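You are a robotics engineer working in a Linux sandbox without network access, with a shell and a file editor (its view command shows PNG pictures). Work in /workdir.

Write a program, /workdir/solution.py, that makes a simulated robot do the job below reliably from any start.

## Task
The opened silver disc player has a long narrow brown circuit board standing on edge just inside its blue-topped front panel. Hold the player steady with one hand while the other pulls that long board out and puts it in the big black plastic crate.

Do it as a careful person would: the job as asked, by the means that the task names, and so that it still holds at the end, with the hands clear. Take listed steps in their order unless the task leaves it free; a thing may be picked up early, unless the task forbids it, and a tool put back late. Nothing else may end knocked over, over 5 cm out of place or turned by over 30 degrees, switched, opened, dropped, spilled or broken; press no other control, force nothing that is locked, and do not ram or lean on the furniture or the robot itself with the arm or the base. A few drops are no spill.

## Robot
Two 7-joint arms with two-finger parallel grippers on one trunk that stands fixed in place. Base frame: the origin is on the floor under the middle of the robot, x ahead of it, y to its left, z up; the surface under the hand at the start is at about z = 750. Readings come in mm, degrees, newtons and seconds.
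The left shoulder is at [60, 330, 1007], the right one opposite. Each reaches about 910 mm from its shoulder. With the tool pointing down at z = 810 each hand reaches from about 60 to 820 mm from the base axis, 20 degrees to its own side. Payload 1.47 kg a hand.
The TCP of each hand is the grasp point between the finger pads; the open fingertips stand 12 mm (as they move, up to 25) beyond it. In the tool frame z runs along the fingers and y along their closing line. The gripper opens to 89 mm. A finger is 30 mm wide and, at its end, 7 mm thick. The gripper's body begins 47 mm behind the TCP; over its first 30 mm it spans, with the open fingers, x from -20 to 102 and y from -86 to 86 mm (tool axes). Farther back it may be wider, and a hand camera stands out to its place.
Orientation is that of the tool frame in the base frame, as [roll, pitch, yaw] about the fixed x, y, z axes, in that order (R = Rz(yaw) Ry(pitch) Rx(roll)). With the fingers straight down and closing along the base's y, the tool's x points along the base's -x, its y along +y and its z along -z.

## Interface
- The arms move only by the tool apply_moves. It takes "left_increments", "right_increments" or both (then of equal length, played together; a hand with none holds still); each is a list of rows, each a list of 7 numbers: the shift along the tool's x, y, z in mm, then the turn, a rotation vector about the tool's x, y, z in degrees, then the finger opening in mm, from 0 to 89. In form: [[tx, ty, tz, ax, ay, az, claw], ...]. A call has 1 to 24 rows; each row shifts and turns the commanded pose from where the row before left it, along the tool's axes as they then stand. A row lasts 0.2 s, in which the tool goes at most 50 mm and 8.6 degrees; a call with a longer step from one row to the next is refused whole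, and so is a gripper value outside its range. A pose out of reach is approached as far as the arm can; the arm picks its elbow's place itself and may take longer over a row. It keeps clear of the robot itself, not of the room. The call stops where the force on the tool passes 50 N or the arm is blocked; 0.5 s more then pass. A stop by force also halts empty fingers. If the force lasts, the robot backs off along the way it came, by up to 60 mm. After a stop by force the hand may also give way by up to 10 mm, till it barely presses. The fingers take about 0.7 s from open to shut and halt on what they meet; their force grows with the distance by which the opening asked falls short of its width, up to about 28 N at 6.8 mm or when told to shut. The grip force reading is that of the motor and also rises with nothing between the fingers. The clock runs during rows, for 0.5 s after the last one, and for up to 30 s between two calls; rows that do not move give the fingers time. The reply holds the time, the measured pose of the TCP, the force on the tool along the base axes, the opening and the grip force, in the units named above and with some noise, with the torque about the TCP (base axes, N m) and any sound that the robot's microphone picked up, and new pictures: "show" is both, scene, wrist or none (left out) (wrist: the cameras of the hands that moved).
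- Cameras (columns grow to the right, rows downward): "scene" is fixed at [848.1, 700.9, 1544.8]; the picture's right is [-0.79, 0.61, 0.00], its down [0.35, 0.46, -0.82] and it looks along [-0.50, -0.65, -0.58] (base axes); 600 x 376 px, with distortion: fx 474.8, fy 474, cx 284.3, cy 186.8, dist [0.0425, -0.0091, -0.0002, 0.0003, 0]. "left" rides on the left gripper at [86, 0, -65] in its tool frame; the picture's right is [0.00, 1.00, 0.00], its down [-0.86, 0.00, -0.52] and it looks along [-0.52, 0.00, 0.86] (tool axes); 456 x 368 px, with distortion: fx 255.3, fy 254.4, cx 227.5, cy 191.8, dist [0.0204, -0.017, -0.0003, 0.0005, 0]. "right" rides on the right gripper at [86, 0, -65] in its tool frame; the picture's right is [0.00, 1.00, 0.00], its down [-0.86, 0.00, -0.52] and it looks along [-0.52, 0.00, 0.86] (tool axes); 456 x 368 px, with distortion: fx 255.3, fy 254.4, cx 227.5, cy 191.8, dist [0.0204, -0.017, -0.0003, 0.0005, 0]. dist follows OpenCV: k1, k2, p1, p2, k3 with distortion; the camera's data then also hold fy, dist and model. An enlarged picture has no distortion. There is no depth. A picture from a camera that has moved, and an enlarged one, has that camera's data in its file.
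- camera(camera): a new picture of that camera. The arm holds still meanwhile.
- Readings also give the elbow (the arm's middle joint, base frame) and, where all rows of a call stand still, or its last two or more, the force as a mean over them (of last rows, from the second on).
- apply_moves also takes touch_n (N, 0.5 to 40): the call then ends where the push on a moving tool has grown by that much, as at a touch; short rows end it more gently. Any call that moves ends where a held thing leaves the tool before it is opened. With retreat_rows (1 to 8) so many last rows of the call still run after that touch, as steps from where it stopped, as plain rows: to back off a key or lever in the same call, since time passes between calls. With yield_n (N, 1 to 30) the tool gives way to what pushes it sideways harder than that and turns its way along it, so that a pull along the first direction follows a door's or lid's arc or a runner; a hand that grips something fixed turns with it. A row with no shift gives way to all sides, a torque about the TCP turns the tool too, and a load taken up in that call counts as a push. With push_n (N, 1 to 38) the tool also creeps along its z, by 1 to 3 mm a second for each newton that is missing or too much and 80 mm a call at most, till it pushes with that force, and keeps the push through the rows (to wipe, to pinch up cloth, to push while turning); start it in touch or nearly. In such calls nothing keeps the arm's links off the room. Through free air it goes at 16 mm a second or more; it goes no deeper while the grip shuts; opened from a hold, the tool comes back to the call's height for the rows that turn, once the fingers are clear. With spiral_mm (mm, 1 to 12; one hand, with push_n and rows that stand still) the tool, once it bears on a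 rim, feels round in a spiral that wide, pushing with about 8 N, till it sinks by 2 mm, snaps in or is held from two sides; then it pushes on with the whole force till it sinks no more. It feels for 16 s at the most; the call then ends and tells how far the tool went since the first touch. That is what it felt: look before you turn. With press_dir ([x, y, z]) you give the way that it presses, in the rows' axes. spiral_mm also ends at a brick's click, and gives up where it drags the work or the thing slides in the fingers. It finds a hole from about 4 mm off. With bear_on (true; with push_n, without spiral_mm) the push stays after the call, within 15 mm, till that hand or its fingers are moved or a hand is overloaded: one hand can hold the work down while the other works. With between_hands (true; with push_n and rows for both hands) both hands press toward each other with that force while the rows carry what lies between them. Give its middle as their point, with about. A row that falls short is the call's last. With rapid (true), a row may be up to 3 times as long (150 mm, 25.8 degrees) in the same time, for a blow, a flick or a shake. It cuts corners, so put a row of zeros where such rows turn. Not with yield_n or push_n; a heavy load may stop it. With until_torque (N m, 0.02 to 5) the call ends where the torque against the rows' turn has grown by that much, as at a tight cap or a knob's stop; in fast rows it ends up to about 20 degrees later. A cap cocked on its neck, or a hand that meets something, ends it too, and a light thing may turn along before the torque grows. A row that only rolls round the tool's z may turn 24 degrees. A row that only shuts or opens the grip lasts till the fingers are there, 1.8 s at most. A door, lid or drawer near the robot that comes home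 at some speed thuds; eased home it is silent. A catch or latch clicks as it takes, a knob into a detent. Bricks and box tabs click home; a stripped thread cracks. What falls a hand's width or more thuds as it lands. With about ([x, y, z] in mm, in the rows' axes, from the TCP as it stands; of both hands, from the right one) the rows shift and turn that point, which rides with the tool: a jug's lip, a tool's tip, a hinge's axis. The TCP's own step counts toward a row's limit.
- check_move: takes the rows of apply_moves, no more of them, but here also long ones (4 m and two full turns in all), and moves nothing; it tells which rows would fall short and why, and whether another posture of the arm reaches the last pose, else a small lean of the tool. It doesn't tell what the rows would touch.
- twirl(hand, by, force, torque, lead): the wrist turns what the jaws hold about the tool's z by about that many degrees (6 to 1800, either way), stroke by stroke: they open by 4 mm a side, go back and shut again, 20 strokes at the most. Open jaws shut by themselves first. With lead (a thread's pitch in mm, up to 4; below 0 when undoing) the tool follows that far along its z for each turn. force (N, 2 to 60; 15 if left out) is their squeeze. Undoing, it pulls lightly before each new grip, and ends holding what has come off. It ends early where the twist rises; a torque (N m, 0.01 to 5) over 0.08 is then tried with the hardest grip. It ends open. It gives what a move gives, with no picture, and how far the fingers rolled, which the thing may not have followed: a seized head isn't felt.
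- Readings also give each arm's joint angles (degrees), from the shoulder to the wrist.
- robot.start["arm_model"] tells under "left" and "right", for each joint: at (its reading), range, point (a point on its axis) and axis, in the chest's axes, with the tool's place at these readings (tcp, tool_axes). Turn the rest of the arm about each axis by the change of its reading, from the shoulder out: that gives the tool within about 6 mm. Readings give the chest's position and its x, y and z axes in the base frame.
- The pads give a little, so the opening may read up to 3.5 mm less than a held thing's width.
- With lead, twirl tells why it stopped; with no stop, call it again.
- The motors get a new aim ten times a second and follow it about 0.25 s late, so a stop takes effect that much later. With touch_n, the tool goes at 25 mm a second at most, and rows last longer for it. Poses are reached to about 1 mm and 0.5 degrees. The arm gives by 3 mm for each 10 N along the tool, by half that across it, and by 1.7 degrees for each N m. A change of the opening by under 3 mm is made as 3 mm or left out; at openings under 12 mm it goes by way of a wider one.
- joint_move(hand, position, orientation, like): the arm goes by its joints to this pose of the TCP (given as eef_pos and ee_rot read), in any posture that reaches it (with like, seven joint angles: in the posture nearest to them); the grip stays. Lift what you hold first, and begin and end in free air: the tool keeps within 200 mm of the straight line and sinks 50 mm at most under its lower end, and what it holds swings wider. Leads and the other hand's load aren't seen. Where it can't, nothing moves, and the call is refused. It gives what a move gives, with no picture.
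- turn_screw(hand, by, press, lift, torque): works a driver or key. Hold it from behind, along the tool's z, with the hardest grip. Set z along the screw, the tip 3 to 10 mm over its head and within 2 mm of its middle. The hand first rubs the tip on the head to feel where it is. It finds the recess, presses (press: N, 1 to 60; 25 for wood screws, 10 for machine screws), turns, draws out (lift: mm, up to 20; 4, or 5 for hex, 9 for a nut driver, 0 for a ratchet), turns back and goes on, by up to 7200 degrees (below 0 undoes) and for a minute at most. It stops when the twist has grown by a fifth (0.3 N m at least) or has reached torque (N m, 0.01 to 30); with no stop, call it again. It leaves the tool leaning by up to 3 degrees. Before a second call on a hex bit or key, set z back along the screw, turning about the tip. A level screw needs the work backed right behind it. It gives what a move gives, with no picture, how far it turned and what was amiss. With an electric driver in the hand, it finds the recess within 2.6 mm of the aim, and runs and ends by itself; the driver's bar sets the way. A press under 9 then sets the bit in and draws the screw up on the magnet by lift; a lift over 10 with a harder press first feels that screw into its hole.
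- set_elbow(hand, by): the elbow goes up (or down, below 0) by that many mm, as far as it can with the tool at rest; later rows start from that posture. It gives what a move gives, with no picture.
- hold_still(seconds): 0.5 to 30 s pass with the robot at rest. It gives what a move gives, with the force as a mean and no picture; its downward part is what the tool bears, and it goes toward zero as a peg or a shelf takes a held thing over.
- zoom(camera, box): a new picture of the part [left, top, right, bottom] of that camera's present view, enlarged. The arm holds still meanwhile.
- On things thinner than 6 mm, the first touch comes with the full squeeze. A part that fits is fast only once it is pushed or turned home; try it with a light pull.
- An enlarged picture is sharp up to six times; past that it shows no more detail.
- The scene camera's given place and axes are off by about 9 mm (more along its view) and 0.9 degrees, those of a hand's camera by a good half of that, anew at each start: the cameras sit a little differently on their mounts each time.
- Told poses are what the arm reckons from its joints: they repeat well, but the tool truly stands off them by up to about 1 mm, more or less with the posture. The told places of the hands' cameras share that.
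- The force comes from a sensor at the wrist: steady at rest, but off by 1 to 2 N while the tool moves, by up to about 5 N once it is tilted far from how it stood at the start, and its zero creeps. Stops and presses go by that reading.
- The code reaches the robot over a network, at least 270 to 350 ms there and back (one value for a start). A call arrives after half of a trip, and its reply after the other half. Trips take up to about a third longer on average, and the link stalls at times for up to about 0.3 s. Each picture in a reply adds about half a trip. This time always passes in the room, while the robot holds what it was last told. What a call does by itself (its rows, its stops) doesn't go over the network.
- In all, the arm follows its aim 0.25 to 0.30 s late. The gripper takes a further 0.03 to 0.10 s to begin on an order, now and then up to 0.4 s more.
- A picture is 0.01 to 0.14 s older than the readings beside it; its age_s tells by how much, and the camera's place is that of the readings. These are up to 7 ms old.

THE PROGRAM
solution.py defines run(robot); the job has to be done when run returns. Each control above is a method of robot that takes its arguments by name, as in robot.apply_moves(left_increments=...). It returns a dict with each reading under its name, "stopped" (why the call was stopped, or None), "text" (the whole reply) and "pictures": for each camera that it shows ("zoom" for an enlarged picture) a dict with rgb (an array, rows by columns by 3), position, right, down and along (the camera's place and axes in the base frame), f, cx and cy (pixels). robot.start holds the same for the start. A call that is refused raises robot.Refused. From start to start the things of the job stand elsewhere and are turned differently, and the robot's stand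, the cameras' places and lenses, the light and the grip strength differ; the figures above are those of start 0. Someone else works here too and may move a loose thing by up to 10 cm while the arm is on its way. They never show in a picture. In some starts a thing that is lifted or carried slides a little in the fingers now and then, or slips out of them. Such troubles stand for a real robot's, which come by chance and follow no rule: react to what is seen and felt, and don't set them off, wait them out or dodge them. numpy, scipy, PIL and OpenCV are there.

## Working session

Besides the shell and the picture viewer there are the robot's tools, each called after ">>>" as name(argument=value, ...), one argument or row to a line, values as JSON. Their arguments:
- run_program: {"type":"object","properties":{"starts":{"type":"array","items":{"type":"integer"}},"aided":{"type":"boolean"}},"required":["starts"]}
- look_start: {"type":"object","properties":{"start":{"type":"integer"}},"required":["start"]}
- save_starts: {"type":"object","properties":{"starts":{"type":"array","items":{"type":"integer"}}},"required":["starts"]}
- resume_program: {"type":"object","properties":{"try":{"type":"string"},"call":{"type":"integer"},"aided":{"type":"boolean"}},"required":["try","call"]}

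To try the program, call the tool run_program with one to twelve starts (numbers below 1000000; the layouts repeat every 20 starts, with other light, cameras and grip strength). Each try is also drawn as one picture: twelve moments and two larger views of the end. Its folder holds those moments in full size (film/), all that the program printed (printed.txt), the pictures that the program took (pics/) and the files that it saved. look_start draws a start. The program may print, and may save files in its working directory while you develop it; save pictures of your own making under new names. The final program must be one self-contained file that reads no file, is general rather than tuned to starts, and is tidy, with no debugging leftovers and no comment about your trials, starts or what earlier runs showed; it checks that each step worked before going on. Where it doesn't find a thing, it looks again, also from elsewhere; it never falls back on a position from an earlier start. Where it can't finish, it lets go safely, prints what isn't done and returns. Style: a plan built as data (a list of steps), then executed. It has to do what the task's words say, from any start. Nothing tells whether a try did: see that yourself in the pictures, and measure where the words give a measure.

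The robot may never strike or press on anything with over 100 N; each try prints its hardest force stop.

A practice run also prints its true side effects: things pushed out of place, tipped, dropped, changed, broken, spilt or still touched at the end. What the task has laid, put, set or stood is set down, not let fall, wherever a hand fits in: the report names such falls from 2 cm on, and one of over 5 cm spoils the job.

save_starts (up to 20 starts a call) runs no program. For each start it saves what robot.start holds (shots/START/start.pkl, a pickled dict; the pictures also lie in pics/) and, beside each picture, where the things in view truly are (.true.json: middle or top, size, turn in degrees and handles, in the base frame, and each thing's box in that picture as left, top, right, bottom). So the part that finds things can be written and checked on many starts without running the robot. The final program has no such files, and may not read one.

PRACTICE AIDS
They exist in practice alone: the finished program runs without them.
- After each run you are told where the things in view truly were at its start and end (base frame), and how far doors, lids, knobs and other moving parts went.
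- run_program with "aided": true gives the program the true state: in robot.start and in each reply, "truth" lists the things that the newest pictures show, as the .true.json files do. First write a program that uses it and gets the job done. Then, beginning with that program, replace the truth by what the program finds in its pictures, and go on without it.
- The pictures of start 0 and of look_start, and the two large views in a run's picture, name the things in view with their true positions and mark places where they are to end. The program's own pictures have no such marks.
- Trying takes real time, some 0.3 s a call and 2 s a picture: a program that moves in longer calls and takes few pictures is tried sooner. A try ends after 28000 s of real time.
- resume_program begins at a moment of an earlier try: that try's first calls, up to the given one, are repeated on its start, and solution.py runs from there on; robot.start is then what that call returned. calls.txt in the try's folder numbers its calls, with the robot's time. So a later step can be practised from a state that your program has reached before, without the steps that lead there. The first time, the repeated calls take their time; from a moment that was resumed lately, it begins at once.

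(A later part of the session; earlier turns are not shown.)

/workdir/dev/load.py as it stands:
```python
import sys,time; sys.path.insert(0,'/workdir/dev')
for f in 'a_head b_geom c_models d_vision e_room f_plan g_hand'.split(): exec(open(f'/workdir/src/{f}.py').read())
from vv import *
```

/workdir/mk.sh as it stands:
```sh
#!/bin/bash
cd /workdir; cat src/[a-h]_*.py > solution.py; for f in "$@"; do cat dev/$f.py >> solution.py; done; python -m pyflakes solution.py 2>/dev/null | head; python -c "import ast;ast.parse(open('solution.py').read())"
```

```bash
cd /workdir && cat src/h_job.py
```

```text
# ---------------------------------------------------------------- the steps

class Job:
    """What is known and decided so far."""

    def __init__(self, robot):
        self.robot = robot
        readings = dict(robot.start)
        self.hands = [Hand(robot, name, readings) for name in ("left", "right")]
        self.player, self.crate = Standing(PLAYER), Standing(CRATE)
        self.holder, self.worker = self.hands
        self.hold = None           # where the holding hand pinches the player
        self.loose = None          # the board's pose once it has left its slot
        self.board_views = []
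        self.grip = self.route = self.unloaded = None
        self.carrying = False
        self.missed = []

    @property
    def slot(self):
        return self.player.pose @ SLOT

    @property
    def board(self):
        return self.loose or self.slot

    def board_behind_panel(self):
        return np.all(np.less(self.board.gap(self.slot), (30, MOST_LEAN)))

    def on_crate_side(self, hand):
        return hand.side * (self.crate.pose.p[1] - self.player.pose.p[1]) > 0

    def holder_in_the_way(self):
        return self.hold and (self.on_crate_side(self.holder) or self.route.goal is self.player)


CLOSE_UP = (0, 15, 300), (-110, 15, 300)
SURVEY = (0, 3, 350), (0, 28, 350), (-80, 22, 350)


def scene_view(robot):
    return View(robot.camera(camera="scene")["pictures"]["scene"], Mount(6.0, 0.6))


def look_round(job, place, sides):
    """Pictures of a place from several sides of the player."""
    return [job.worker.look_at(place, job.player.pose.yaw + aside, lean, distance)
            for aside, lean, distance in sides]


def find_things(job):
    views = [scene_view(job.robot)] + [hand.look() for hand in job.hands]
    for thing, view in itertools.product((job.player, job.crate), views):
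        thing.follow(view)
    move_clear(job)
    for thing in (job.crate, job.player):
        places = [np.array([x, y, TABLE]) for x in (400, 600) for y in (200, -200, 500, -500)]
        for place in places if thing.pose is None else [thing.pose.p, *places]:
            hand = job.hands[0 if place[1] > 0 else 1]
            found = thing.follow(hand.look_at(place, -60 * hand.side, 5, 450))
            hand.stand_by()
            if found:
                break
        else:
            raise Setback(f"the {thing.model.name} is not to be seen")


def share_work(job):
    """The hand on the crate's side takes the board, unless the other has a much better grip."""
    other = dict(zip(job.hands, job.hands[::-1]))
    able = [hand for hand in sorted(job.hands, key=job.on_crate_side, reverse=True)
            if not job.board_behind_panel() or choose_hold(other[hand], job.player.pose)]
    plan_grip(job, able)
    job.holder = other[job.worker]


def plan_grip(job, hands):
    chosen = choose_grip(hands, job.board, job.player, job.crate, job.missed)
    if chosen is None:
        raise Setback("there is no way to take the board from where it is")
    job.worker, job.grip, job.route = chosen


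def hold_player(job):
    hand, player = job.holder, job.player
    let_go_of_player(job)
    if not player.follow(hand.look_at(player.pose.p, hand.pose.yaw, 10)):
        raise Setback("the player is not where it stood")
    spot = choose_hold(hand, player.pose)
    if spot is None:
        raise Setback("the player's rear wall is out of reach")
    hand.opening = 20.0
    hand.move(hand.within_reach(spot.backed(190)))
    before = player.pose
    if player.follow(hand.look()) and max(player.pose.gap(before)) > 6:
        raise Setback("the player has been moved")
    job.hold = spot
    hand.move(spot.backed(100), spot.backed(50), pace=25)
    if hand.move(spot, touch_n=4):
        raise Setback("a finger met something beside the rear wall")
    unloaded = hand.force
    hand.shut(gives=True)
    if not 0.5 < hand.width < 6:
        raise Setback("the fingers have no hold on the rear wall")
    hand.press_down(18)
    if (hand.force - unloaded)[2] < 10:
        raise Setback("the hand does not bear on the player")


def measure_board(job):
    """Views from different sides also tell how the camera sits on the hand."""
    job.board_views = look_round(job, job.board.p, SURVEY if job.loose else CLOSE_UP)
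    seen = any([job.player.follow(view) for view in job.board_views])
    if job.loose:
        job.loose, agree = fit(job.board_views, BOARD, job.loose)
        seen = sorted(agree)[-2] >= BOARD.proof
    if not seen:
        raise Setback("the board is not where it was")


def grip_board(job):
    hand = job.worker
    plan_grip(job, [hand])
    grip, on_board = job.grip, job.board.inverse() @ job.grip.pose
    job.missed.append(grip.pose)
    hand.opening = 89.0
    hand.move(*way_in(hand, grip.pose)[:2])
    view = hand.look()
    job.player.follow(view, learn=True)
    if job.loose:
        job.loose, _ = fit([*job.board_views, view], BOARD, job.loose)
    pose = job.board @ on_board
    if max(pose.gap(grip.pose)) > 12:
        job.missed.pop()
        raise Setback("the board has been moved")
    hand.opening = grip.opening
    hand.move(*way_in(hand, pose)[1:])
    if hand.move(pose, touch_n=3) and hand.pose.gap(pose)[0] > grip.slack:
        raise Setback("a finger met something on the way to the board")
    job.unloaded = hand.force
    hand.shut(gives=grip.on_loop)
    if not grip.widths[0] < hand.width < grip.widths[1]:
        raise Setback("the fingers did not get the board")
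    job.missed.pop()
    job.carrying = True


def pull_board(job):
    """Pulls straight up until the board is free, then lifts it clear of the player's panel."""
    hand = job.worker
    start = hand.pose
    for steps_left in reversed(range(8)):
        hand.push(6 * Z, 4)
        check_grip(job)
        if job.hold and job.holder.width < 0.5:
            raise Setback("the player has slipped out of the holding hand")
        pull, rise = (job.unloaded - hand.force)[2], hand.pose.p[2] - start.p[2]
        if pull < 3 and rise > 10:
            break
        if pull > (40 if job.hold else 8) or rise > 20 or not steps_left:
            hand.move(start, pace=3)
            job.missed.append(job.grip.pose)
            raise Setback("the board is caught")
    off_panel = start.shifted(4 * job.board.R[:, 2])
    hand.move(*(hand.within_reach(off_panel.shifted(up * Z), spare)
                for up, spare in ((35, 0), (75, 12))), pace=8)
    check_grip(job)


def leave_player(job):
    """A holding arm that lies across the way to the crate keeps low until it is out from
    under the other arm."""
    hand = job.holder
    let_go_of_player(job)
    if job.hold and job.on_crate_side(hand):
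        inward = hand.inward(job.hold)
        hand.move(job.hold.shifted(100 * inward).at_height(ABOVE_PLAYER),
                  job.hold.shifted(180 * inward).at_height(ABOVE_CRATE))
    hand.stand_by()
    job.hold = None


def choose_route(job):
    hand = job.worker
    options = (best_route(routes, hand, hand.pose, job.grip, job.player, job.crate)
               for routes in routes_for(job.grip))
    job.route = next(filter(None, options), None)
    if job.route is None:
        raise Setback("there is no way to set it down as it is held")


def lift_board(job):
    hand = job.worker
    hand.move(*way_up(hand, hand.pose, job.grip, job.route), pace=20)
    watch_board(job)


def carry_board(job):
    hand, goal = job.worker, job.route.goal
    aimed_at = goal.pose
    hand.move(aimed_at @ job.route.stations[0], pace=25)
    view = watch_board(job)
    if goal is job.player or goal.still_there(view):
        return
    if not (goal.follow(view) or goal.follow(scene_view(job.robot))):
        raise Setback("the crate is not to be seen")
    if max(goal.pose.gap(aimed_at)) > 15:
        job.route = None
        raise Setback("the crate has been moved")


def set_board_down(job):
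    hand = job.worker
    over, entered, inside, down = (job.route.goal.pose @ pose for pose in job.route.stations)
    hand.move(over.shifted(-15 * Z), pace=20)
    if hand.move(entered, inside, touch_n=4):
        raise Setback("something is in the way")
    touched = hand.move(down.shifted(-40 * Z), touch_n=2.5)
    if hand.pose.p[2] > down.p[2] + 12:
        touched = hand.move(down.shifted(-40 * Z), touch_n=6)
    if not touched or hand.pose.p[2] > down.p[2] + 40:
        raise Setback("it did not come to rest")
    hand.push(-2 * Z, 1)
    let_go_of_board(job, wider=10)


def let_go(job):
    """Whatever the fingers still hold is lowered until it touches something, and let go there."""
    hand = job.worker
    if job.carrying and hand.width > job.grip.widths[0]:
        hand.move(hand.pose.at_height(TABLE + 10), touch_n=4)
    let_go_of_board(job)
    if job.hold:
        hand.stand_by()
    leave_player(job)


def locate_board(job):
    """Looks for the board wherever it may have come to lie."""
    between = (job.slot.p + job.crate.pose.p) / 2
    for place in (job.board.p, job.crate.pose.p, job.slot.p, between):
        views = look_round(job, np.array([*place[:2], TABLE + 15]), SURVEY)
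        for thing in (job.player, job.crate):
            thing.follow(views[0])
        found = find_board(views, job.slot)
        if found:
            job.loose = None if np.all(np.less(found.gap(job.slot), (6, 12))) else found
            return
    raise Setback("it is not to be seen")


def move_clear(job):
    for hand in job.hands:
        hand.stand_by()


def check_result(job):
    outline = job.board(corners(BOARD.faces[0]))
    if not within_crate(outline, job.crate.pose, spare=10) or outline[:, 2].max() > RIM:
        raise Setback("it lies elsewhere")


def check_grip(job):
    if job.worker.width < job.grip.widths[0]:
        raise Slipped("the board has slipped out of the fingers")


def watch_board(job):
    """Checks that the board sits in the fingers as it did; gives the picture taken for that."""
    check_grip(job)
    hand, grip = job.worker, job.grip
    view = hand.look()
    swung = grip.on_loop and find_swing(view, hand.pose, grip.in_hand, job.player.pose)
    if swung:
        job.grip, job.route = grip._replace(in_hand=swung), None
        raise Setback("the board has swung in the fingers")
    return view


def let_go_of_board(job, wider=0):
    hand = job.worker
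    if job.carrying:
        job.loose, job.carrying = hand.pose @ job.grip.in_hand, False
    if hand.opening == 0:
        hand.open(job.grip.opening + wider)
    hand.withdraw(ABOVE_CRATE)


def let_go_of_player(job):
    hand = job.holder
    if hand.opening == 0:
        if hand.width > 0.5:
            hand.press_down(1)
        hand.open(20.0)
    hand.withdraw(ABOVE_PLAYER)


# ---------------------------------------------------------------- the plan

# after_setback names the step to go on with when this one does not work out;
# needed tells whether the step applies.
Step = namedtuple("Step", "name action after_setback needed", defaults=[lambda job: True])
FIND, SHARE = "find the player and the crate", "share the work between the hands"
HOLD, WAY, ROUTE = "hold the player", "clear the way", "choose a route"
LET_GO, LOCATE, CLEAR = "let go", "find the board again", "move the hands clear"
PLAN = [
    Step(FIND, find_things, FIND),
    Step(SHARE, share_work, LOCATE),
    Step(HOLD, hold_player, HOLD, Job.board_behind_panel),
    Step("measure where the board is", measure_board, LET_GO),
    Step("grip the board", grip_board, LET_GO),
    Step("pull the board out", pull_board, LET_GO),
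    Step(ROUTE, choose_route, LET_GO, lambda job: job.route is None),
    Step(WAY, leave_player, WAY, Job.holder_in_the_way),
    Step("lift the board", lift_board, ROUTE),
    Step("carry the board", carry_board, ROUTE),
    Step("set the board down", set_board_down, ROUTE),
    Step(LET_GO, let_go, LET_GO),
    Step(LOCATE, locate_board, LOCATE),
    Step(CLEAR, move_clear, CLEAR),
    Step("see the board in the crate", check_result, SHARE),
]
MOST_SETBACKS = 4
MOST_ROUNDS = 12


def give_up(job):
    try:
        let_go(job)
        move_clear(job)
    except (Setback, job.robot.Refused) as trouble:
        print(f"Could not let go and move clear: {trouble}.")


def run(robot):
    job = Job(robot)
    names = [step.name for step in PLAN]
    setbacks, rounds, index = Counter(), 1, 0
    while index < len(PLAN):
        step = PLAN[index]
        try:
            if step.needed(job):
                step.action(job)
            index += 1
        except (Setback, robot.Refused) as trouble:
            print(f"Could not {step.name}: {trouble}.")
            index = names.index(LET_GO if isinstance(trouble, Slipped) else step.after_setback)
            setbacks[step.name] += 1
            if step is PLAN[-1]:
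                setbacks, rounds = Counter(), rounds + 1
            if setbacks[step.name] > MOST_SETBACKS or rounds > MOST_ROUNDS:
                give_up(job)
                print("Not done:", "; ".join(names[min(index, names.index(step.name)):]))
                return
    print("Done: the board lies in the crate.")
```

```bash
cd /workdir && ./mk.sh trace && cat dev/trace.py && cat dev/lf.sh && cp -r src old/src_v6
```

```text
# ---- development trace
import pickle as _pk, time as _tm
_log = open('log.txt', 'w'); np.set_printoptions(precision=1, suppress=True, linewidth=200)
def _p(*a): print(*a, file=_log, flush=True)
_play = Hand.play
def _tplay(s, steps, **o):
    try: return _play(s, steps, **o)
    finally:
        r = s.readings
        _p('   %5.1f'%r['time'], s.name[0], len(steps), o or '', s.pose.p, np.array(r[s.name+'_ee_rot']), 'F', s.force, 'w', s.width, 'J47', r[s.name+'_joint angles'][3], r[s.name+'_joint angles'][6], (r['stopped'] or '')[:75], [l for l in r['text'].split('\n') if 'heard' in l] or '')
Hand.play = _tplay
_follow = Standing.follow
def _tfollow(s, v, learn=False):
    ok = _follow(s, v, learn)
    _p('   see', s.model.name, ok, None if s.pose is None else (s.pose.p, round(s.pose.yaw, 1)), len(s.views), v.mount.error if learn else '')
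    return ok
Standing.follow = _tfollow
_fb = find_board; _n = [0]
def find_board(views, slot):
    b = _fb(views, slot); _n[0] += 1
    _pk.dump(dict(views=[(v.rgb.astype('u1'), v.told.p, v.told.R, v.focal, v.centre, v.dist) for v in views], err=views[0].mount.error, w=views[0].mount.weight, slot=(slot.p, slot.R), found=b and (b.p, b.R)), open(f'fb{_n[0]}.pkl', 'wb'))
    if b:
        q = SLOT @ slot.inverse() @ b
        _p('   board', b.p, 'in player', q.p, 'x', q.R[:, 0].round(2).tolist(), 'y', q.R[:, 1].round(2).tolist(), fit(views, BOARD, b if b.R[2,2]>0 else b.turned(Y,180))[1])
    return b
def _wrap(st):
    def act(job):
        _p(st.name); t = _tm.process_time()
        try: st.action(job)
        except Exception as e: _p('  !!', repr(e)); raise
        finally:
            if st.action is grip_board and job.grip: _p('   grip', job.worker.name, round(job.grip.merit), job.grip.pose.p, round(job.grip.opening), job.route and job.route.goal.model.name)
    return st._replace(action=act)
PLAN = [_wrap(st) for st in PLAN]
_fs = find_swing
def find_swing(view, tool, in_hand, player):
    r = _fs(view, tool, in_hand, player)
    if r: _p('   swing', np.round(r.gap(in_hand)))
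    return r
_fs2 = find_swing; _m = [0]
def find_swing(view, tool, in_hand, player):
    v = view; _m[0] += 1
    _pk.dump(dict(view=(v.rgb.astype('u1'), v.told.p, v.told.R, v.focal, v.centre, v.dist), err=v.mount.error, tool=(tool.p, tool.R), in_hand=(in_hand.p, in_hand.R), player=(player.p, player.R)), open(f'sw{_m[0]}.pkl', 'wb'))
    return _fs2(view, tool, in_hand, player)
_st = Standing.still_there
def _tst(s, v):
    r = _st(s, v); p, ag = fit([v], s.model, on_table(s.pose)); _p('   still', r, s.pose.p, p.p, ag); return r
Standing.still_there = _tst
#!/bin/bash
# fuller log: run, from pattern, lines
sed -n "/$2/,\$p" /workdir/runs/$1/log.txt | grep -v -E "see crate|   T (power|green)" | sed -E "s/J47 [-0-9.]+ [-0-9.]+//; s/stopped in row [0-9]+ \(\w+ hand\): the//; s/force on the tool changed.*/T/; s/ +/ /g; s/\[ /[/g; s/array//; s/\{'(\w)\w+': ([0-9.]+)\}/\1\2/" | head -$3 | cut -c1-${4:-140}
```

>>> run_program(
  starts=[140,100,1,2],
)

```text
start 140: the program ran to its end; ended at 166 s after 67 calls; force stops 0; side effects: none; picture: runs/047_start140/film.png
truly, at the start (base frame, mm): opened disc player middle [434.0, 288.0, 778.0], turned 124.0 degrees; long front panel board middle [483.0, 230.0, 781.0], turned 124.0 degrees; plastic crate middle [450.0, -133.0, 835.0], turned 180.0 degrees; white loom plug middle [328.0, 277.0, 770.0], turned 124.0 degrees; green logic board middle [331.0, 226.0, 766.0], turned 124.0 degrees
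truly, at the end (base frame, mm): opened disc player middle [434.0, 289.0, 778.0], turned 124.0 degrees; long front panel board middle [476.0, -97.0, 774.0], turned -84.0 degrees; plastic crate middle [450.0, -133.0, 835.0], turned -180.0 degrees; tied cable bundle middle [440.0, 580.0, 756.0], turned 115.0 degrees; dusty circuit board middle [440.0, -590.0, 757.0], turned 87.0 degrees; red wiring loom middle [385.0, 349.0, 772.0]; adapter cover middle [580.0, -410.0, 787.0], turned 102.0 degrees; power supply board middle [524.0, 361.0, 772.0], turned 124.0 degrees; fan rotor middle [600.0, -550.0, 763.0], turned to 0.0 degrees (shut 0.0, open 360.0); cooling fan middle [600.0, -550.0, 762.0], turned 90.0 degrees; wall adapter middle [575.0, -419.0, 761.0], turned 102.0 degrees
truly, parts that move: fan rotor turns from 0 (shut) to 360 (open) degrees: 0 at the start, 0 to 0 on the way, 0 at the end
Done: the board lies in the crate.

start 100: the program ran to its end; ended at 405 s after 183 calls; force stops 0; side effects: front board was dropped, not set down; long front panel board was let fall 13 cm into its place; picture: runs/047_start100/film.png
truly, at the start (base frame, mm): opened disc player middle [434.0, 288.0, 778.0], turned 124.0 degrees; long front panel board middle [483.0, 230.0, 781.0], turned 124.0 degrees; plastic crate middle [450.0, -132.0, 835.0], turned -180.0 degrees
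truly, at the end (base frame, mm): opened disc player middle [434.0, 289.0, 778.0], turned 124.0 degrees; long front panel board middle [493.0, 256.0, 763.0], turned 108.0 degrees; plastic crate middle [450.0, -132.0, 835.0], turned -180.0 degrees; tied cable bundle middle [440.0, 580.0, 756.0], turned 115.0 degrees; dusty circuit board middle [440.0, -590.0, 757.0], turned 87.0 degrees; red wiring loom middle [385.0, 349.0, 772.0]; adapter cover middle [580.0, -410.0, 787.0], turned 102.0 degrees; white loom plug middle [328.0, 278.0, 770.0], turned 124.0 degrees; power supply board middle [524.0, 361.0, 772.0], turned 124.0 degrees; fan rotor middle [600.0, -550.0, 763.0], turned to 0.0 degrees (shut 0.0, open 360.0); cooling fan middle [600.0, -550.0, 762.0], turned 90.0 degrees; wall adapter middle [575.0, -419.0, 761.0], turned 102.0 degrees
truly, parts that move: fan rotor turns from 0 (shut) to 360 (open) degrees: 0 at the start, 0 to 0 on the way, 0 at the end
Could not lift the board: the board has slipped out of the fingers.
Could not see the board in the crate: it lies elsewhere.
Could not share the work between the hands: there is no way to take the board from where it is.
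Could not see the board in the crate: it lies elsewhere.
Could not share the work between the hands: there is no way to take the board from where it is.
Could not see the board in the crate: it lies elsewhere.
Could not share the work between the hands: there is no way to take the board from where it is.
Could not see the board in the crate: it lies elsewhere.
Could not share the work between the hands: there is no way to take the board from where it is.
Could not see the board in the crate: it lies elsewhere.
Could not share the work between the hands: there is no way to take the board from where it is.
Could not see the board in the crate: it lies elsewhere.
Could not share the work between the hands: there is no way to take the board from where it is.
Could not see the board in the crate: it lies elsewhere.
Could not share the work between the hands: there is no way to take the board from where it is.
Could not see the board in the crate: it lies elsewhere.
Could not share the work between the hands: there is no way to take the board from where it is.
Could not see the board in the crate: it lies elsewhere.
Could not share the work between the hands: there is no way to take the board from where it is.
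Could not see the board in the crate: it lies elsewhere.
Could not share the work between the hands: there is no way to take the board from where it is.
Could not see the board in the crate: it lies elsewhere.
Could not share the work between the hands: there is no way to take the board from where it is.
Could not see the board in the crate: it lies elsewhere.
Not done: share the work between the hands; hold the player; measure where the board is; grip the board; pull the board out; choose a route; clear the way; lift the board; carry the board; set the board down; let go; find the board again; move the hands clear; see the board in the crate

start 1: the program ran to its end; ended at 155 s after 64 calls; force stops 0; side effects: none; picture: runs/047_start1/film.png
truly, at the start (base frame, mm): opened disc player middle [384.0, 188.0, 778.0], turned 124.0 degrees; long front panel board middle [433.0, 130.0, 781.0], turned 124.0 degrees; plastic crate middle [400.0, -233.0, 835.0], turned 180.0 degrees; medium transformer middle [630.0, -180.0, 774.0], turned 105.0 degrees; red wiring loom middle [334.0, 249.0, 772.0]
truly, at the end (base frame, mm): opened disc player middle [384.0, 188.0, 778.0], turned 124.0 degrees; long front panel board middle [375.0, -256.0, 775.0], turned 134.0 degrees; plastic crate middle [400.0, -233.0, 835.0], turned 180.0 degrees; tied cable bundle middle [390.0, 480.0, 756.0], turned 115.0 degrees; adapter cover middle [530.0, -510.0, 787.0], turned 102.0 degrees; wall adapter middle [525.0, -519.0, 761.0], turned 102.0 degrees; dusty circuit board middle [390.0, -690.0, 757.0], turned 87.0 degrees; fan rotor middle [550.0, -650.0, 763.0], turned to 0.0 degrees (shut 0.0, open 360.0); cooling fan middle [550.0, -650.0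, 762.0], turned 90.0 degrees; red wiring loom middle [335.0, 249.0, 772.0]
truly, parts that move: fan rotor turns from 0 (shut) to 360 (open) degrees: 0 at the start, 0 to 0 on the way, 0 at the end
Done: the board lies in the crate.

start 2: the program ran to its end; ended at 317 s after 140 calls; force stops 0; side effects: none; picture: runs/047_start2/film.png
truly, at the start (base frame, mm): opened disc player middle [384.0, 238.0, 778.0], turned 124.0 degrees; long front panel board middle [433.0, 180.0, 781.0], turned 124.0 degrees; plastic crate middle [400.0, -182.0, 835.0], turned -180.0 degrees
truly, at the end (base frame, mm): opened disc player middle [384.0, 238.0, 778.0], turned 124.0 degrees; long front panel board middle [381.0, -212.0, 775.0], turned -157.0 degrees; plastic crate middle [400.0, -182.0, 835.0], turned -180.0 degrees; tied cable bundle middle [390.0, 530.0, 756.0], turned 115.0 degrees; adapter cover middle [530.0, -460.0, 787.0], turned 102.0 degrees; dusty circuit board middle [390.0, -640.0, 757.0], turned 87.0 degrees; wall adapter middle [525.0, -469.0, 761.0], turned 102.0 degrees; red wiring loom middle [335.0, 299.0, 772.0]; fan rotor middle [550.0, -600.0, 763.0], turned to 0.0 degrees (shut 0.0, open 360.0); cooling fan middle [550.0, -600.0, 762.0], turned 90.0 degrees; power supply board middle [474.0, 311.0, 772.0], turned 124.0 degrees
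truly, parts that move: fan rotor turns from 0 (shut) to 360 (open) degrees: 0 at the start, 0 to 0 on the way, 0 at the end
Could not pull the board out: the board has slipped out of the fingers.
Could not see the board in the crate: it lies elsewhere.
Could not set the board down: the board has slipped out of the fingers.
Could not see the board in the crate: it lies elsewhere.
Could not set the board down: the board has slipped out of the fingers.
Done: the board lies in the crate.
```

```bash
cd /workdir && dev/lf.sh 047_start100 "^grip" 75 170; ls runs/047_start100
```

```text
grip the board
 73.4 l 14 [607.9 276.8 914.8] [179.8 -24.6 88.4] F [-0.4 0. -0.2] w 88.8 
 see disc player True (([434.9, 287.8, 749.8]), 124.0) 6 [2.6 6.7 -0.3 -0.3 0. 0.1]
 76.5 l 3 [609.4 309.9 847.2] [-179.8 -25.2 88.2] F [-0.2 0.2 -0.8] w 14.0 
 79.1 l 2 t3 [608.5 327.8 805.8] [-179.7 -25.3 87.7] F [-0.3 0. -0.6] w 14.0 
 82.5 l 12 y1 [609.4 328. 805.4] [179. -25.1 88.3] F [0.6 0.8 -0.7] w 4.9 
 grip left 166 [609.3 328. 806.1] 14 crate
pull the board out
 84.2 l 4 [609.3 327.3 811.6] [179.1 -25.1 88.2] F [-0.4 0. -0.7] w 4.9 ['heard: pop']
 86.5 l 4 [608.9 327.2 817. ] [179.1 -25.2 88.2] F [-0.3 0.2 -1.1] w 4.9 
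 89.2 l 9 [606.8 331.3 879.9] [178.7 -24.6 88.4] F [-0.2 0.1 -1.3] w 4.9 
clear the way
 91.6 r 8 {'push_n': 1, 'press_dir': [-0.38590604232431863, 0.008050561386242036, 0.9225029620326147], 'bear_on': True} [374.6 368.4 799.6] [-179.6 -22.5 33.9] F [1.3 2.2
 93.4 r 2 [374. 367.3 797.1] [-179.9 -22. 34. ] F [0.3 -0.6 0.1] w 20.0 
 95.0 r 4 [366.4 361.6 819.6] [-179.9 -22. 34. ] F [0.2 -0.4 0.1] w 20.0 
 96.6 r 3 [366. 361.9 881.2] [-179.8 -22.1 34. ] F [-0.2 -0.3 -0.4] w 20.0 
 99.6 r 7 [299.4 204.4 990.6] [-180. -21.9 34.1] F [0.3 -0.5 0.1] w 20.0 
 104.2 r 19 [352.9 -520.4 1120.1] [-180. 0. 45.3] F [-0.1 -0.1 -0.1] w 20.0 
lift the board
 107.6 l 9 [607.3 331.1 982.2] [178.8 -24.5 88.3] F [-0.2 0. -0.7] w 0.0 held thing left the tool; the commanded p 
 !! Slipped('the board has slipped out of the fingers')
let go
 109.0 l 2 [607.2 331.1 982.3] [178.8 -24.6 88.3] F [-0.3 0.1 -0.7] w 14.0 
 110.0 r 1 [350.5 -519.7 1120.4] [179.8 0.1 45.3] F [-0.1 -0.2 0. ] w 20.0 
find the board again
 113.1 l 5 [491. 195.8 1017.7] [179.8 -28. 105.8] F [0. 0.2 -0.9] w 88.8 
 115.2 l 4 [462.2 299.7 1003.9] [179.9 -2.7 105.4] F [0.1 0.2 -0.2] w 88.8 
 118.5 l 10 [524.1 261.7 1011.3] [-179.4 -8.8 43.9] F [-0.4 0. -0.4] w 88.8 
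 see disc player True (([434.9, 288. , 749.9]), 124.0) 7 
 board [490.5 251.3 774.2] in player [-61.5 -25.5 24.3] x [-1.0, -0.01, -0.05] y [-0.0, 1.0, -0.04] [50, 45, 48]
move the hands clear
 125.9 l 14 [349. 519.4 1118.5] [-180. -0.5 -44.5] F [-0.1 0. 0.1] w 88.8 
 128.0 r 1 [349.2 -520.2 1119.9] [-179.6 -0.2 44.7] F [0. 0.4 0.3] w 20.0 
see the board in the crate
 !! Setback('it lies elsewhere')
share the work between the hands
 !! Setback('there is no way to take the board from where it is')
find the board again
 137.1 l 25 [500. 225.9 1015.8] [-180. -27.9 109.7] F [0. -0.1 -0.7] w 88.8 
 139.3 l 4 [462.6 328.6 1004.8] [179.9 -3.3 109.7] F [-0.3 0.5 -0.1] w 88.8 
 142.8 l 10 [531.6 290.5 1012.3] [-179.9 -8.8 44.2] F [-0.4 0.1 -0.1] w 88.8 
 see disc player True (([435.1, 287.9, 749.9]), 124.0) 8 
 board [491.6 251.5 773.7] in player [-61.8 -26.4 23.8] x [-1.0, -0.01, -0.06] y [-0.0, 1.0, -0.03] [50, 44, 51]
move the hands clear
 150.3 l 14 [349.6 521.1 1119.3] [-180. -0.3 -45.1] F [-0.3 0.1 -0.2] w 88.8 
 152.5 r 1 [350.4 -520.2 1120.1] [179.8 0. 45.3] F [0.3 0.1 -0.2] w 20.0 
see the board in the crate
 !! Setback('it lies elsewhere')
share the work between the hands
 !! Setback('there is no way to take the board from where it is')
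find the board again
 162.1 l 25 [499.6 225.6 1016.9] [179.8 -28.3 109.6] F [-0.2 0.2 -0.8] w 88.8 
 164.2 l 4 [464.4 328.1 1004. ] [-179.9 -2.8 109.4] F [0. -0.2 0.2] w 88.8 
 167.6 l 10 [532.2 291.4 1012.6] [-179.9 -8.9 44.3] F [0.1 -0.2 -0.5] w 88.8 
 see disc player True (([435.2, 288.1, 749.9]), 124.0) 9 
 board [491.4 251.7 774.6] in player [-61.7 -26.3 24.7] x [-1.0, -0.01, -0.06] y [-0.0, 1.0, -0.03] [51, 41, 51]
move the hands clear
 175.1 l 14 [350. 520.5 1119.3] [-180. -0.3 -45.4] F [-0.2 0.1 -0.3] w 88.8 
 177.2 r 1 [350.3 -519.9 1120.4] [179.8 0.1 45.2] F [0. 0.2 0.3] w 20.0 
see the board in the crate
 !! Setback('it lies elsewhere')
share the work between the hands
 !! Setback('there is no way to take the board from where it is')
find the board again
 186.1 l 25 [501. 228. 1017.] [180. -28.2 110. ] F [0.1 0.4 -0.8] w 88.8 
 188.2 l 4 [463.4 327.4 1003.6] [-179.8 -2.8 109.4] F [-0.5 -0.1 -0.2] w 88.8 
 191.5 l 10 [532.6 290.2 1011.7] [179.9 -9.1 44. ] F [-0.4 0.2 -0.4] w 88.8 
 see disc player True (([435.2, 288.1, 749.9]), 124.0) 10 
 board [491.4 251.3 774. ] in player [-62. -26. 24.] x [-1.0, -0.01, -0.06] y [-0.0, 1.0, -0.03] [51, 40, 51]
move the hands clear
 199.4 l 14 [349.8 520.4 1121.7] [179.9 0.2 -45. ] F [-0.1 0. -0.2] w 88.8 
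 201.7 r 1 [349.7 -520.1 1119.6] [-179.8 -0.1 44.9] F [0.2 0.1 0.5] w 20.0 
see the board in the crate
 !! Setback('it lies elsewhere')
share the work between the hands
calls.txt
fb1.pkl
fb10.pkl
fb11.pkl
fb12.pkl
fb2.pkl
fb3.pkl
fb4.pkl
fb5.pkl
fb6.pkl
fb7.pkl
fb8.pkl
fb9.pkl
film
film.png
log.txt
pics
printed.txt
solution.py
```

View /workdir/runs/047_start100/film.png

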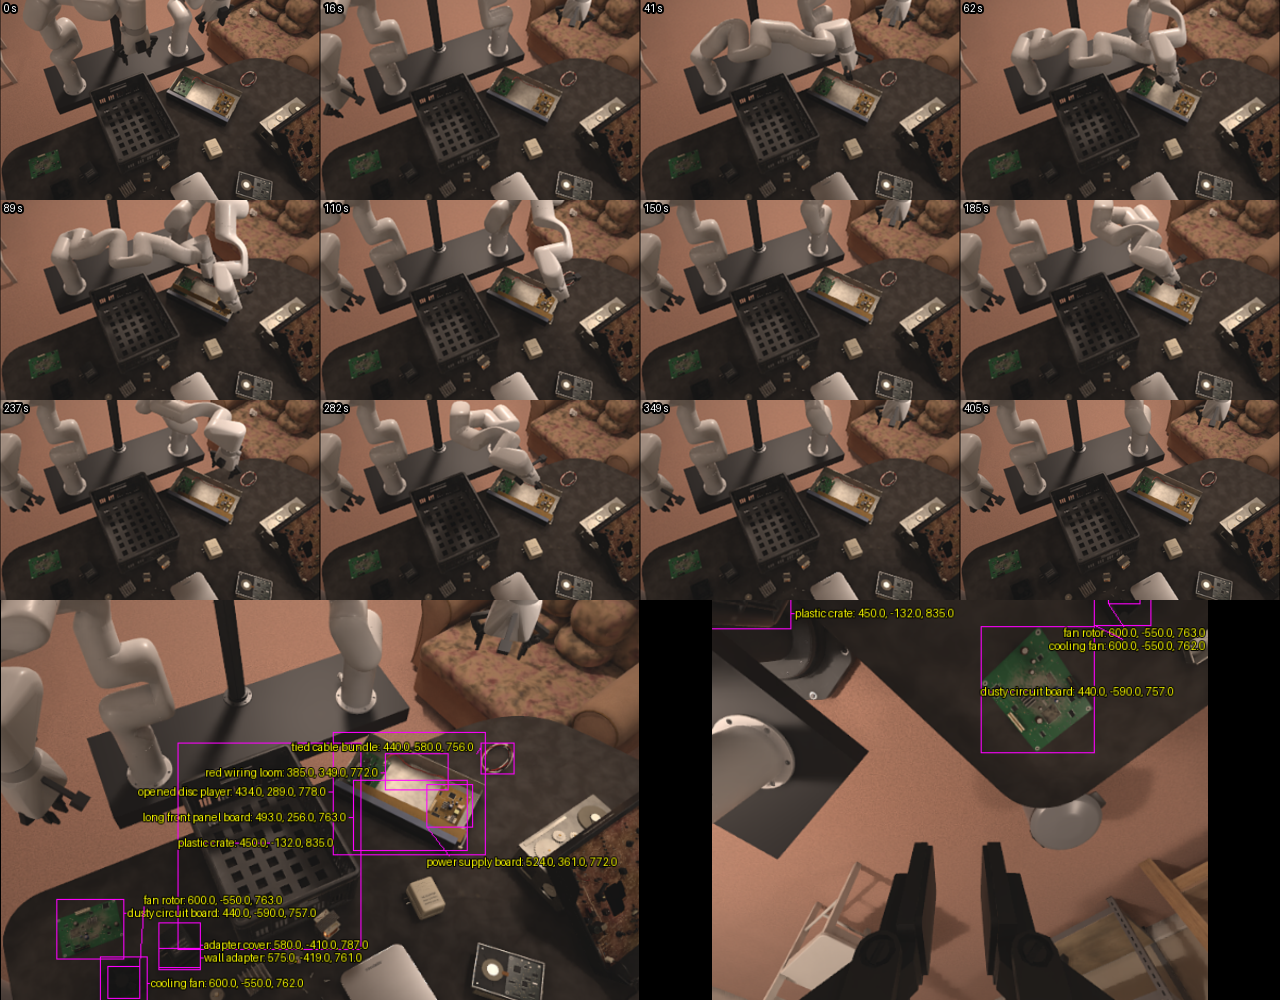

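```bash
cd /workdir && cat dev/fb.py; python dev/fb.py 047_start100:1:012; cat dev/t8.py
```

```text
exec(open('/workdir/dev/load.py').read())
np.set_printoptions(precision=1,suppress=True,linewidth=200)
def load(f):
    d=pickle.load(open(f,'rb')); m=Mount(4,.4); m.error,m.weight=d['err'],d['w']
    vs=[View(dict(rgb=r,position=p,right=R[:,0],down=R[:,1],along=R[:,2],f=fo[0],fy=fo[1],cx=c[0],cy=c[1],dist=di),m) for r,p,R,fo,c,di in d['views']]
    return vs,Pose(*d['slot']),d['found'] and Pose(*d['found'])
def draw(v,b,tag=''):
    im=gam(v.rgb,.7)
    if b:
        for u in v.project(b(outline(BOARD)[0])): cv2.circle(im,tuple(np.int32(u+.5)),0,(255,0,0),-1)
        for u in v.project(b(LOOP[::2])): cv2.circle(im,tuple(np.int32(u+.5)),0,(0,80,255),-1)
    cv2.putText(im,tag,(3,12),0,.45,(255,255,0)); return im[30:310,30:426]
def sheet(ims,n=4):
    while len(ims)%n: ims.append(ims[0]*0)
    cv2.imwrite('/workdir/dev/m.png',np.vstack([np.hstack(ims[i:i+n]) for i in range(0,len(ims),n)])[...,::-1])
if __name__=='__main__':
    ims=[]
    for a in sys.argv[1:]:
        r,n,k=a.split(':'); vs,slot,b=load(f'/workdir/runs/{r}/fb{n}.pkl')
        ims+=[draw(vs[int(i)],b,a) for i in k]
    sheet(ims)
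exec(open('/workdir/dev/load.py').read())
from types import SimpleNamespace as NS
np.set_printoptions(precision=0,suppress=True,linewidth=200)
st=pickle.load(open('/workdir/shots/0/start.pkl','rb'))
H={n:Hand(None,n,st) for n in('left','right')}
def stretch(h,pose):
    x,y,z=pose.backed(247).inverse()(h.shoulder); return round(np.hypot(np.hypot(x,y)-76,z))
def show(tag,hs,b,P,C):
    t=time.time(); c=choose_grip(hs,b,P,C)
    if c is None: print(tag,None,round(time.time()-t,1)); return
    h,g,r=c; S=[r.goal.pose@p for p in r.stations]; ib=g.in_hand.inverse()
    z=ib.R[:,2]; a=np.degrees(np.arctan2(z@LOOP_WAY,z@X)); x,y,zz=g.in_hand(LOOP).T; cv=np.minimum(15-abs(x),25-zz)
    info=f'loop tilt{a:.0f} bite{np.clip(cv,0,8).sum():.0f} bend{np.sqrt(np.linalg.eigvalsh(np.cov(x[cv>0],zz[cv>0]))[0]):.1f} roll{(g.pose@g.in_hand).gap(b)[1]:.0f}' if g.on_loop else f'w{g.widths[0]} at{ib.p[1]:.0f}'
    ev=np.vstack([g.in_hand(BOARD_SHAPE),fingers(g.opening),HAND_BODY]); L=S[-1]@g.in_hand
    print(tag,h.name,f'm{g.merit:.0f}',info,f'op{g.opening:.0f} room{clearance(g.pose(fingers(g.opening)),(P.pose,PLAYER_BOXES),(b,SLAB_BOXES)):.1f} st{stretch(h,g.pose)} tw{h.twist(g.pose):.0f}','|','crate' if r.goal is C else 'PLAYER',f'tw{h.twist(S[-1]):.0f} st{stretch(h,S[0])} lean{np.degrees(np.arcsin(L.R[2,2]*.9999)):.0f}',min(round(clearance(p(ev),(C.pose,CRATE_BOXES))) for p in S),f'{time.time()-t:.0f}s')
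def lay(k):
    c=((434,288),(384,188),(384,238))[k]
    return NS(pose=Pose([*c,750],turn(Z,124))),NS(pose=Pose([c[0]+16,c[1]-420.5,750],np.eye(3)))
def B(p,x,y):
    x=unit(np.array(x,float)); y=np.array(y,float); y=unit(y-x*(x@y)); return Pose(p,np.column_stack([x,y,np.cross(x,y)]))
CASES={'slot':SLOT,'17':B([-82,5,27],[.37,-.04,-.93],[0,1,-.04]),'46':B([-70,-4.1,17.2],[.73,0,-.69],[0,1,0]),'65':B([-66.9,-1.3,18.9],[.91,0,-.42],[-.02,1,-.04]),
'flatfront':B([-67,-36.2,18.3],[1,-.01,-.05],[.01,1,-.06]),'flat45':B([-45.2,-34.4,19.2],[.99,-.16,-.01],[.16,.99,-.06]),'propped':B([-143.6,55.8,46],[.51,-.84,.17],[.81,.54,.24]),
'diag':B([-22.1,31.5,38.3],[.87,.43,-.24],[-.41,.9,.12]),'table':B([-168.8,57.5,.9],[.99,-.12,-.01],[.12,.99,0]),'table2':B([-155.3,55.1,1],[.98,-.21,0],[.21,.98,0]),'byPanel':B([-130,10,1],[1,0,0],[0,1,0]),'wall':B([-52.8,24.1,39.8],[1,.02,-.04],[-.02,1,.01])}
for L in range(20,61,5): CASES[f'L{L}']=B([-84+19*np.sin(np.radians(L)),-4,3.5+19*np.cos(np.radians(L))],[np.sin(np.radians(L)),0,-np.cos(np.radians(L))],[0,1,0])
CASES['skew']=B([-60.9,-3.8,27],[-.24,-.05,-.96],[-.1,.99,-.03]); CASES['h36']=B([-77,29,44],[.59,.07,-.81],[0,1,.09]); CASES['h37']=B([-65,19,43],[.6,.03,-.8],[.07,.99,.09])
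def job(a):
    import io,contextlib
    k,tag=a; P,C=lay(k); o=io.StringIO()
    with contextlib.redirect_stdout(o): show(f'L{k} {tag}',[H['right'],H['left']],P.pose@CASES[tag],P,C)
    return o.getvalue()
if __name__=='__main__':
    import multiprocessing as mp
    with mp.Pool(2) as p: print(''.join(p.map(job,[(k,t) for t in (sys.argv[1:] or CASES) for k in range(3)],1)))
```

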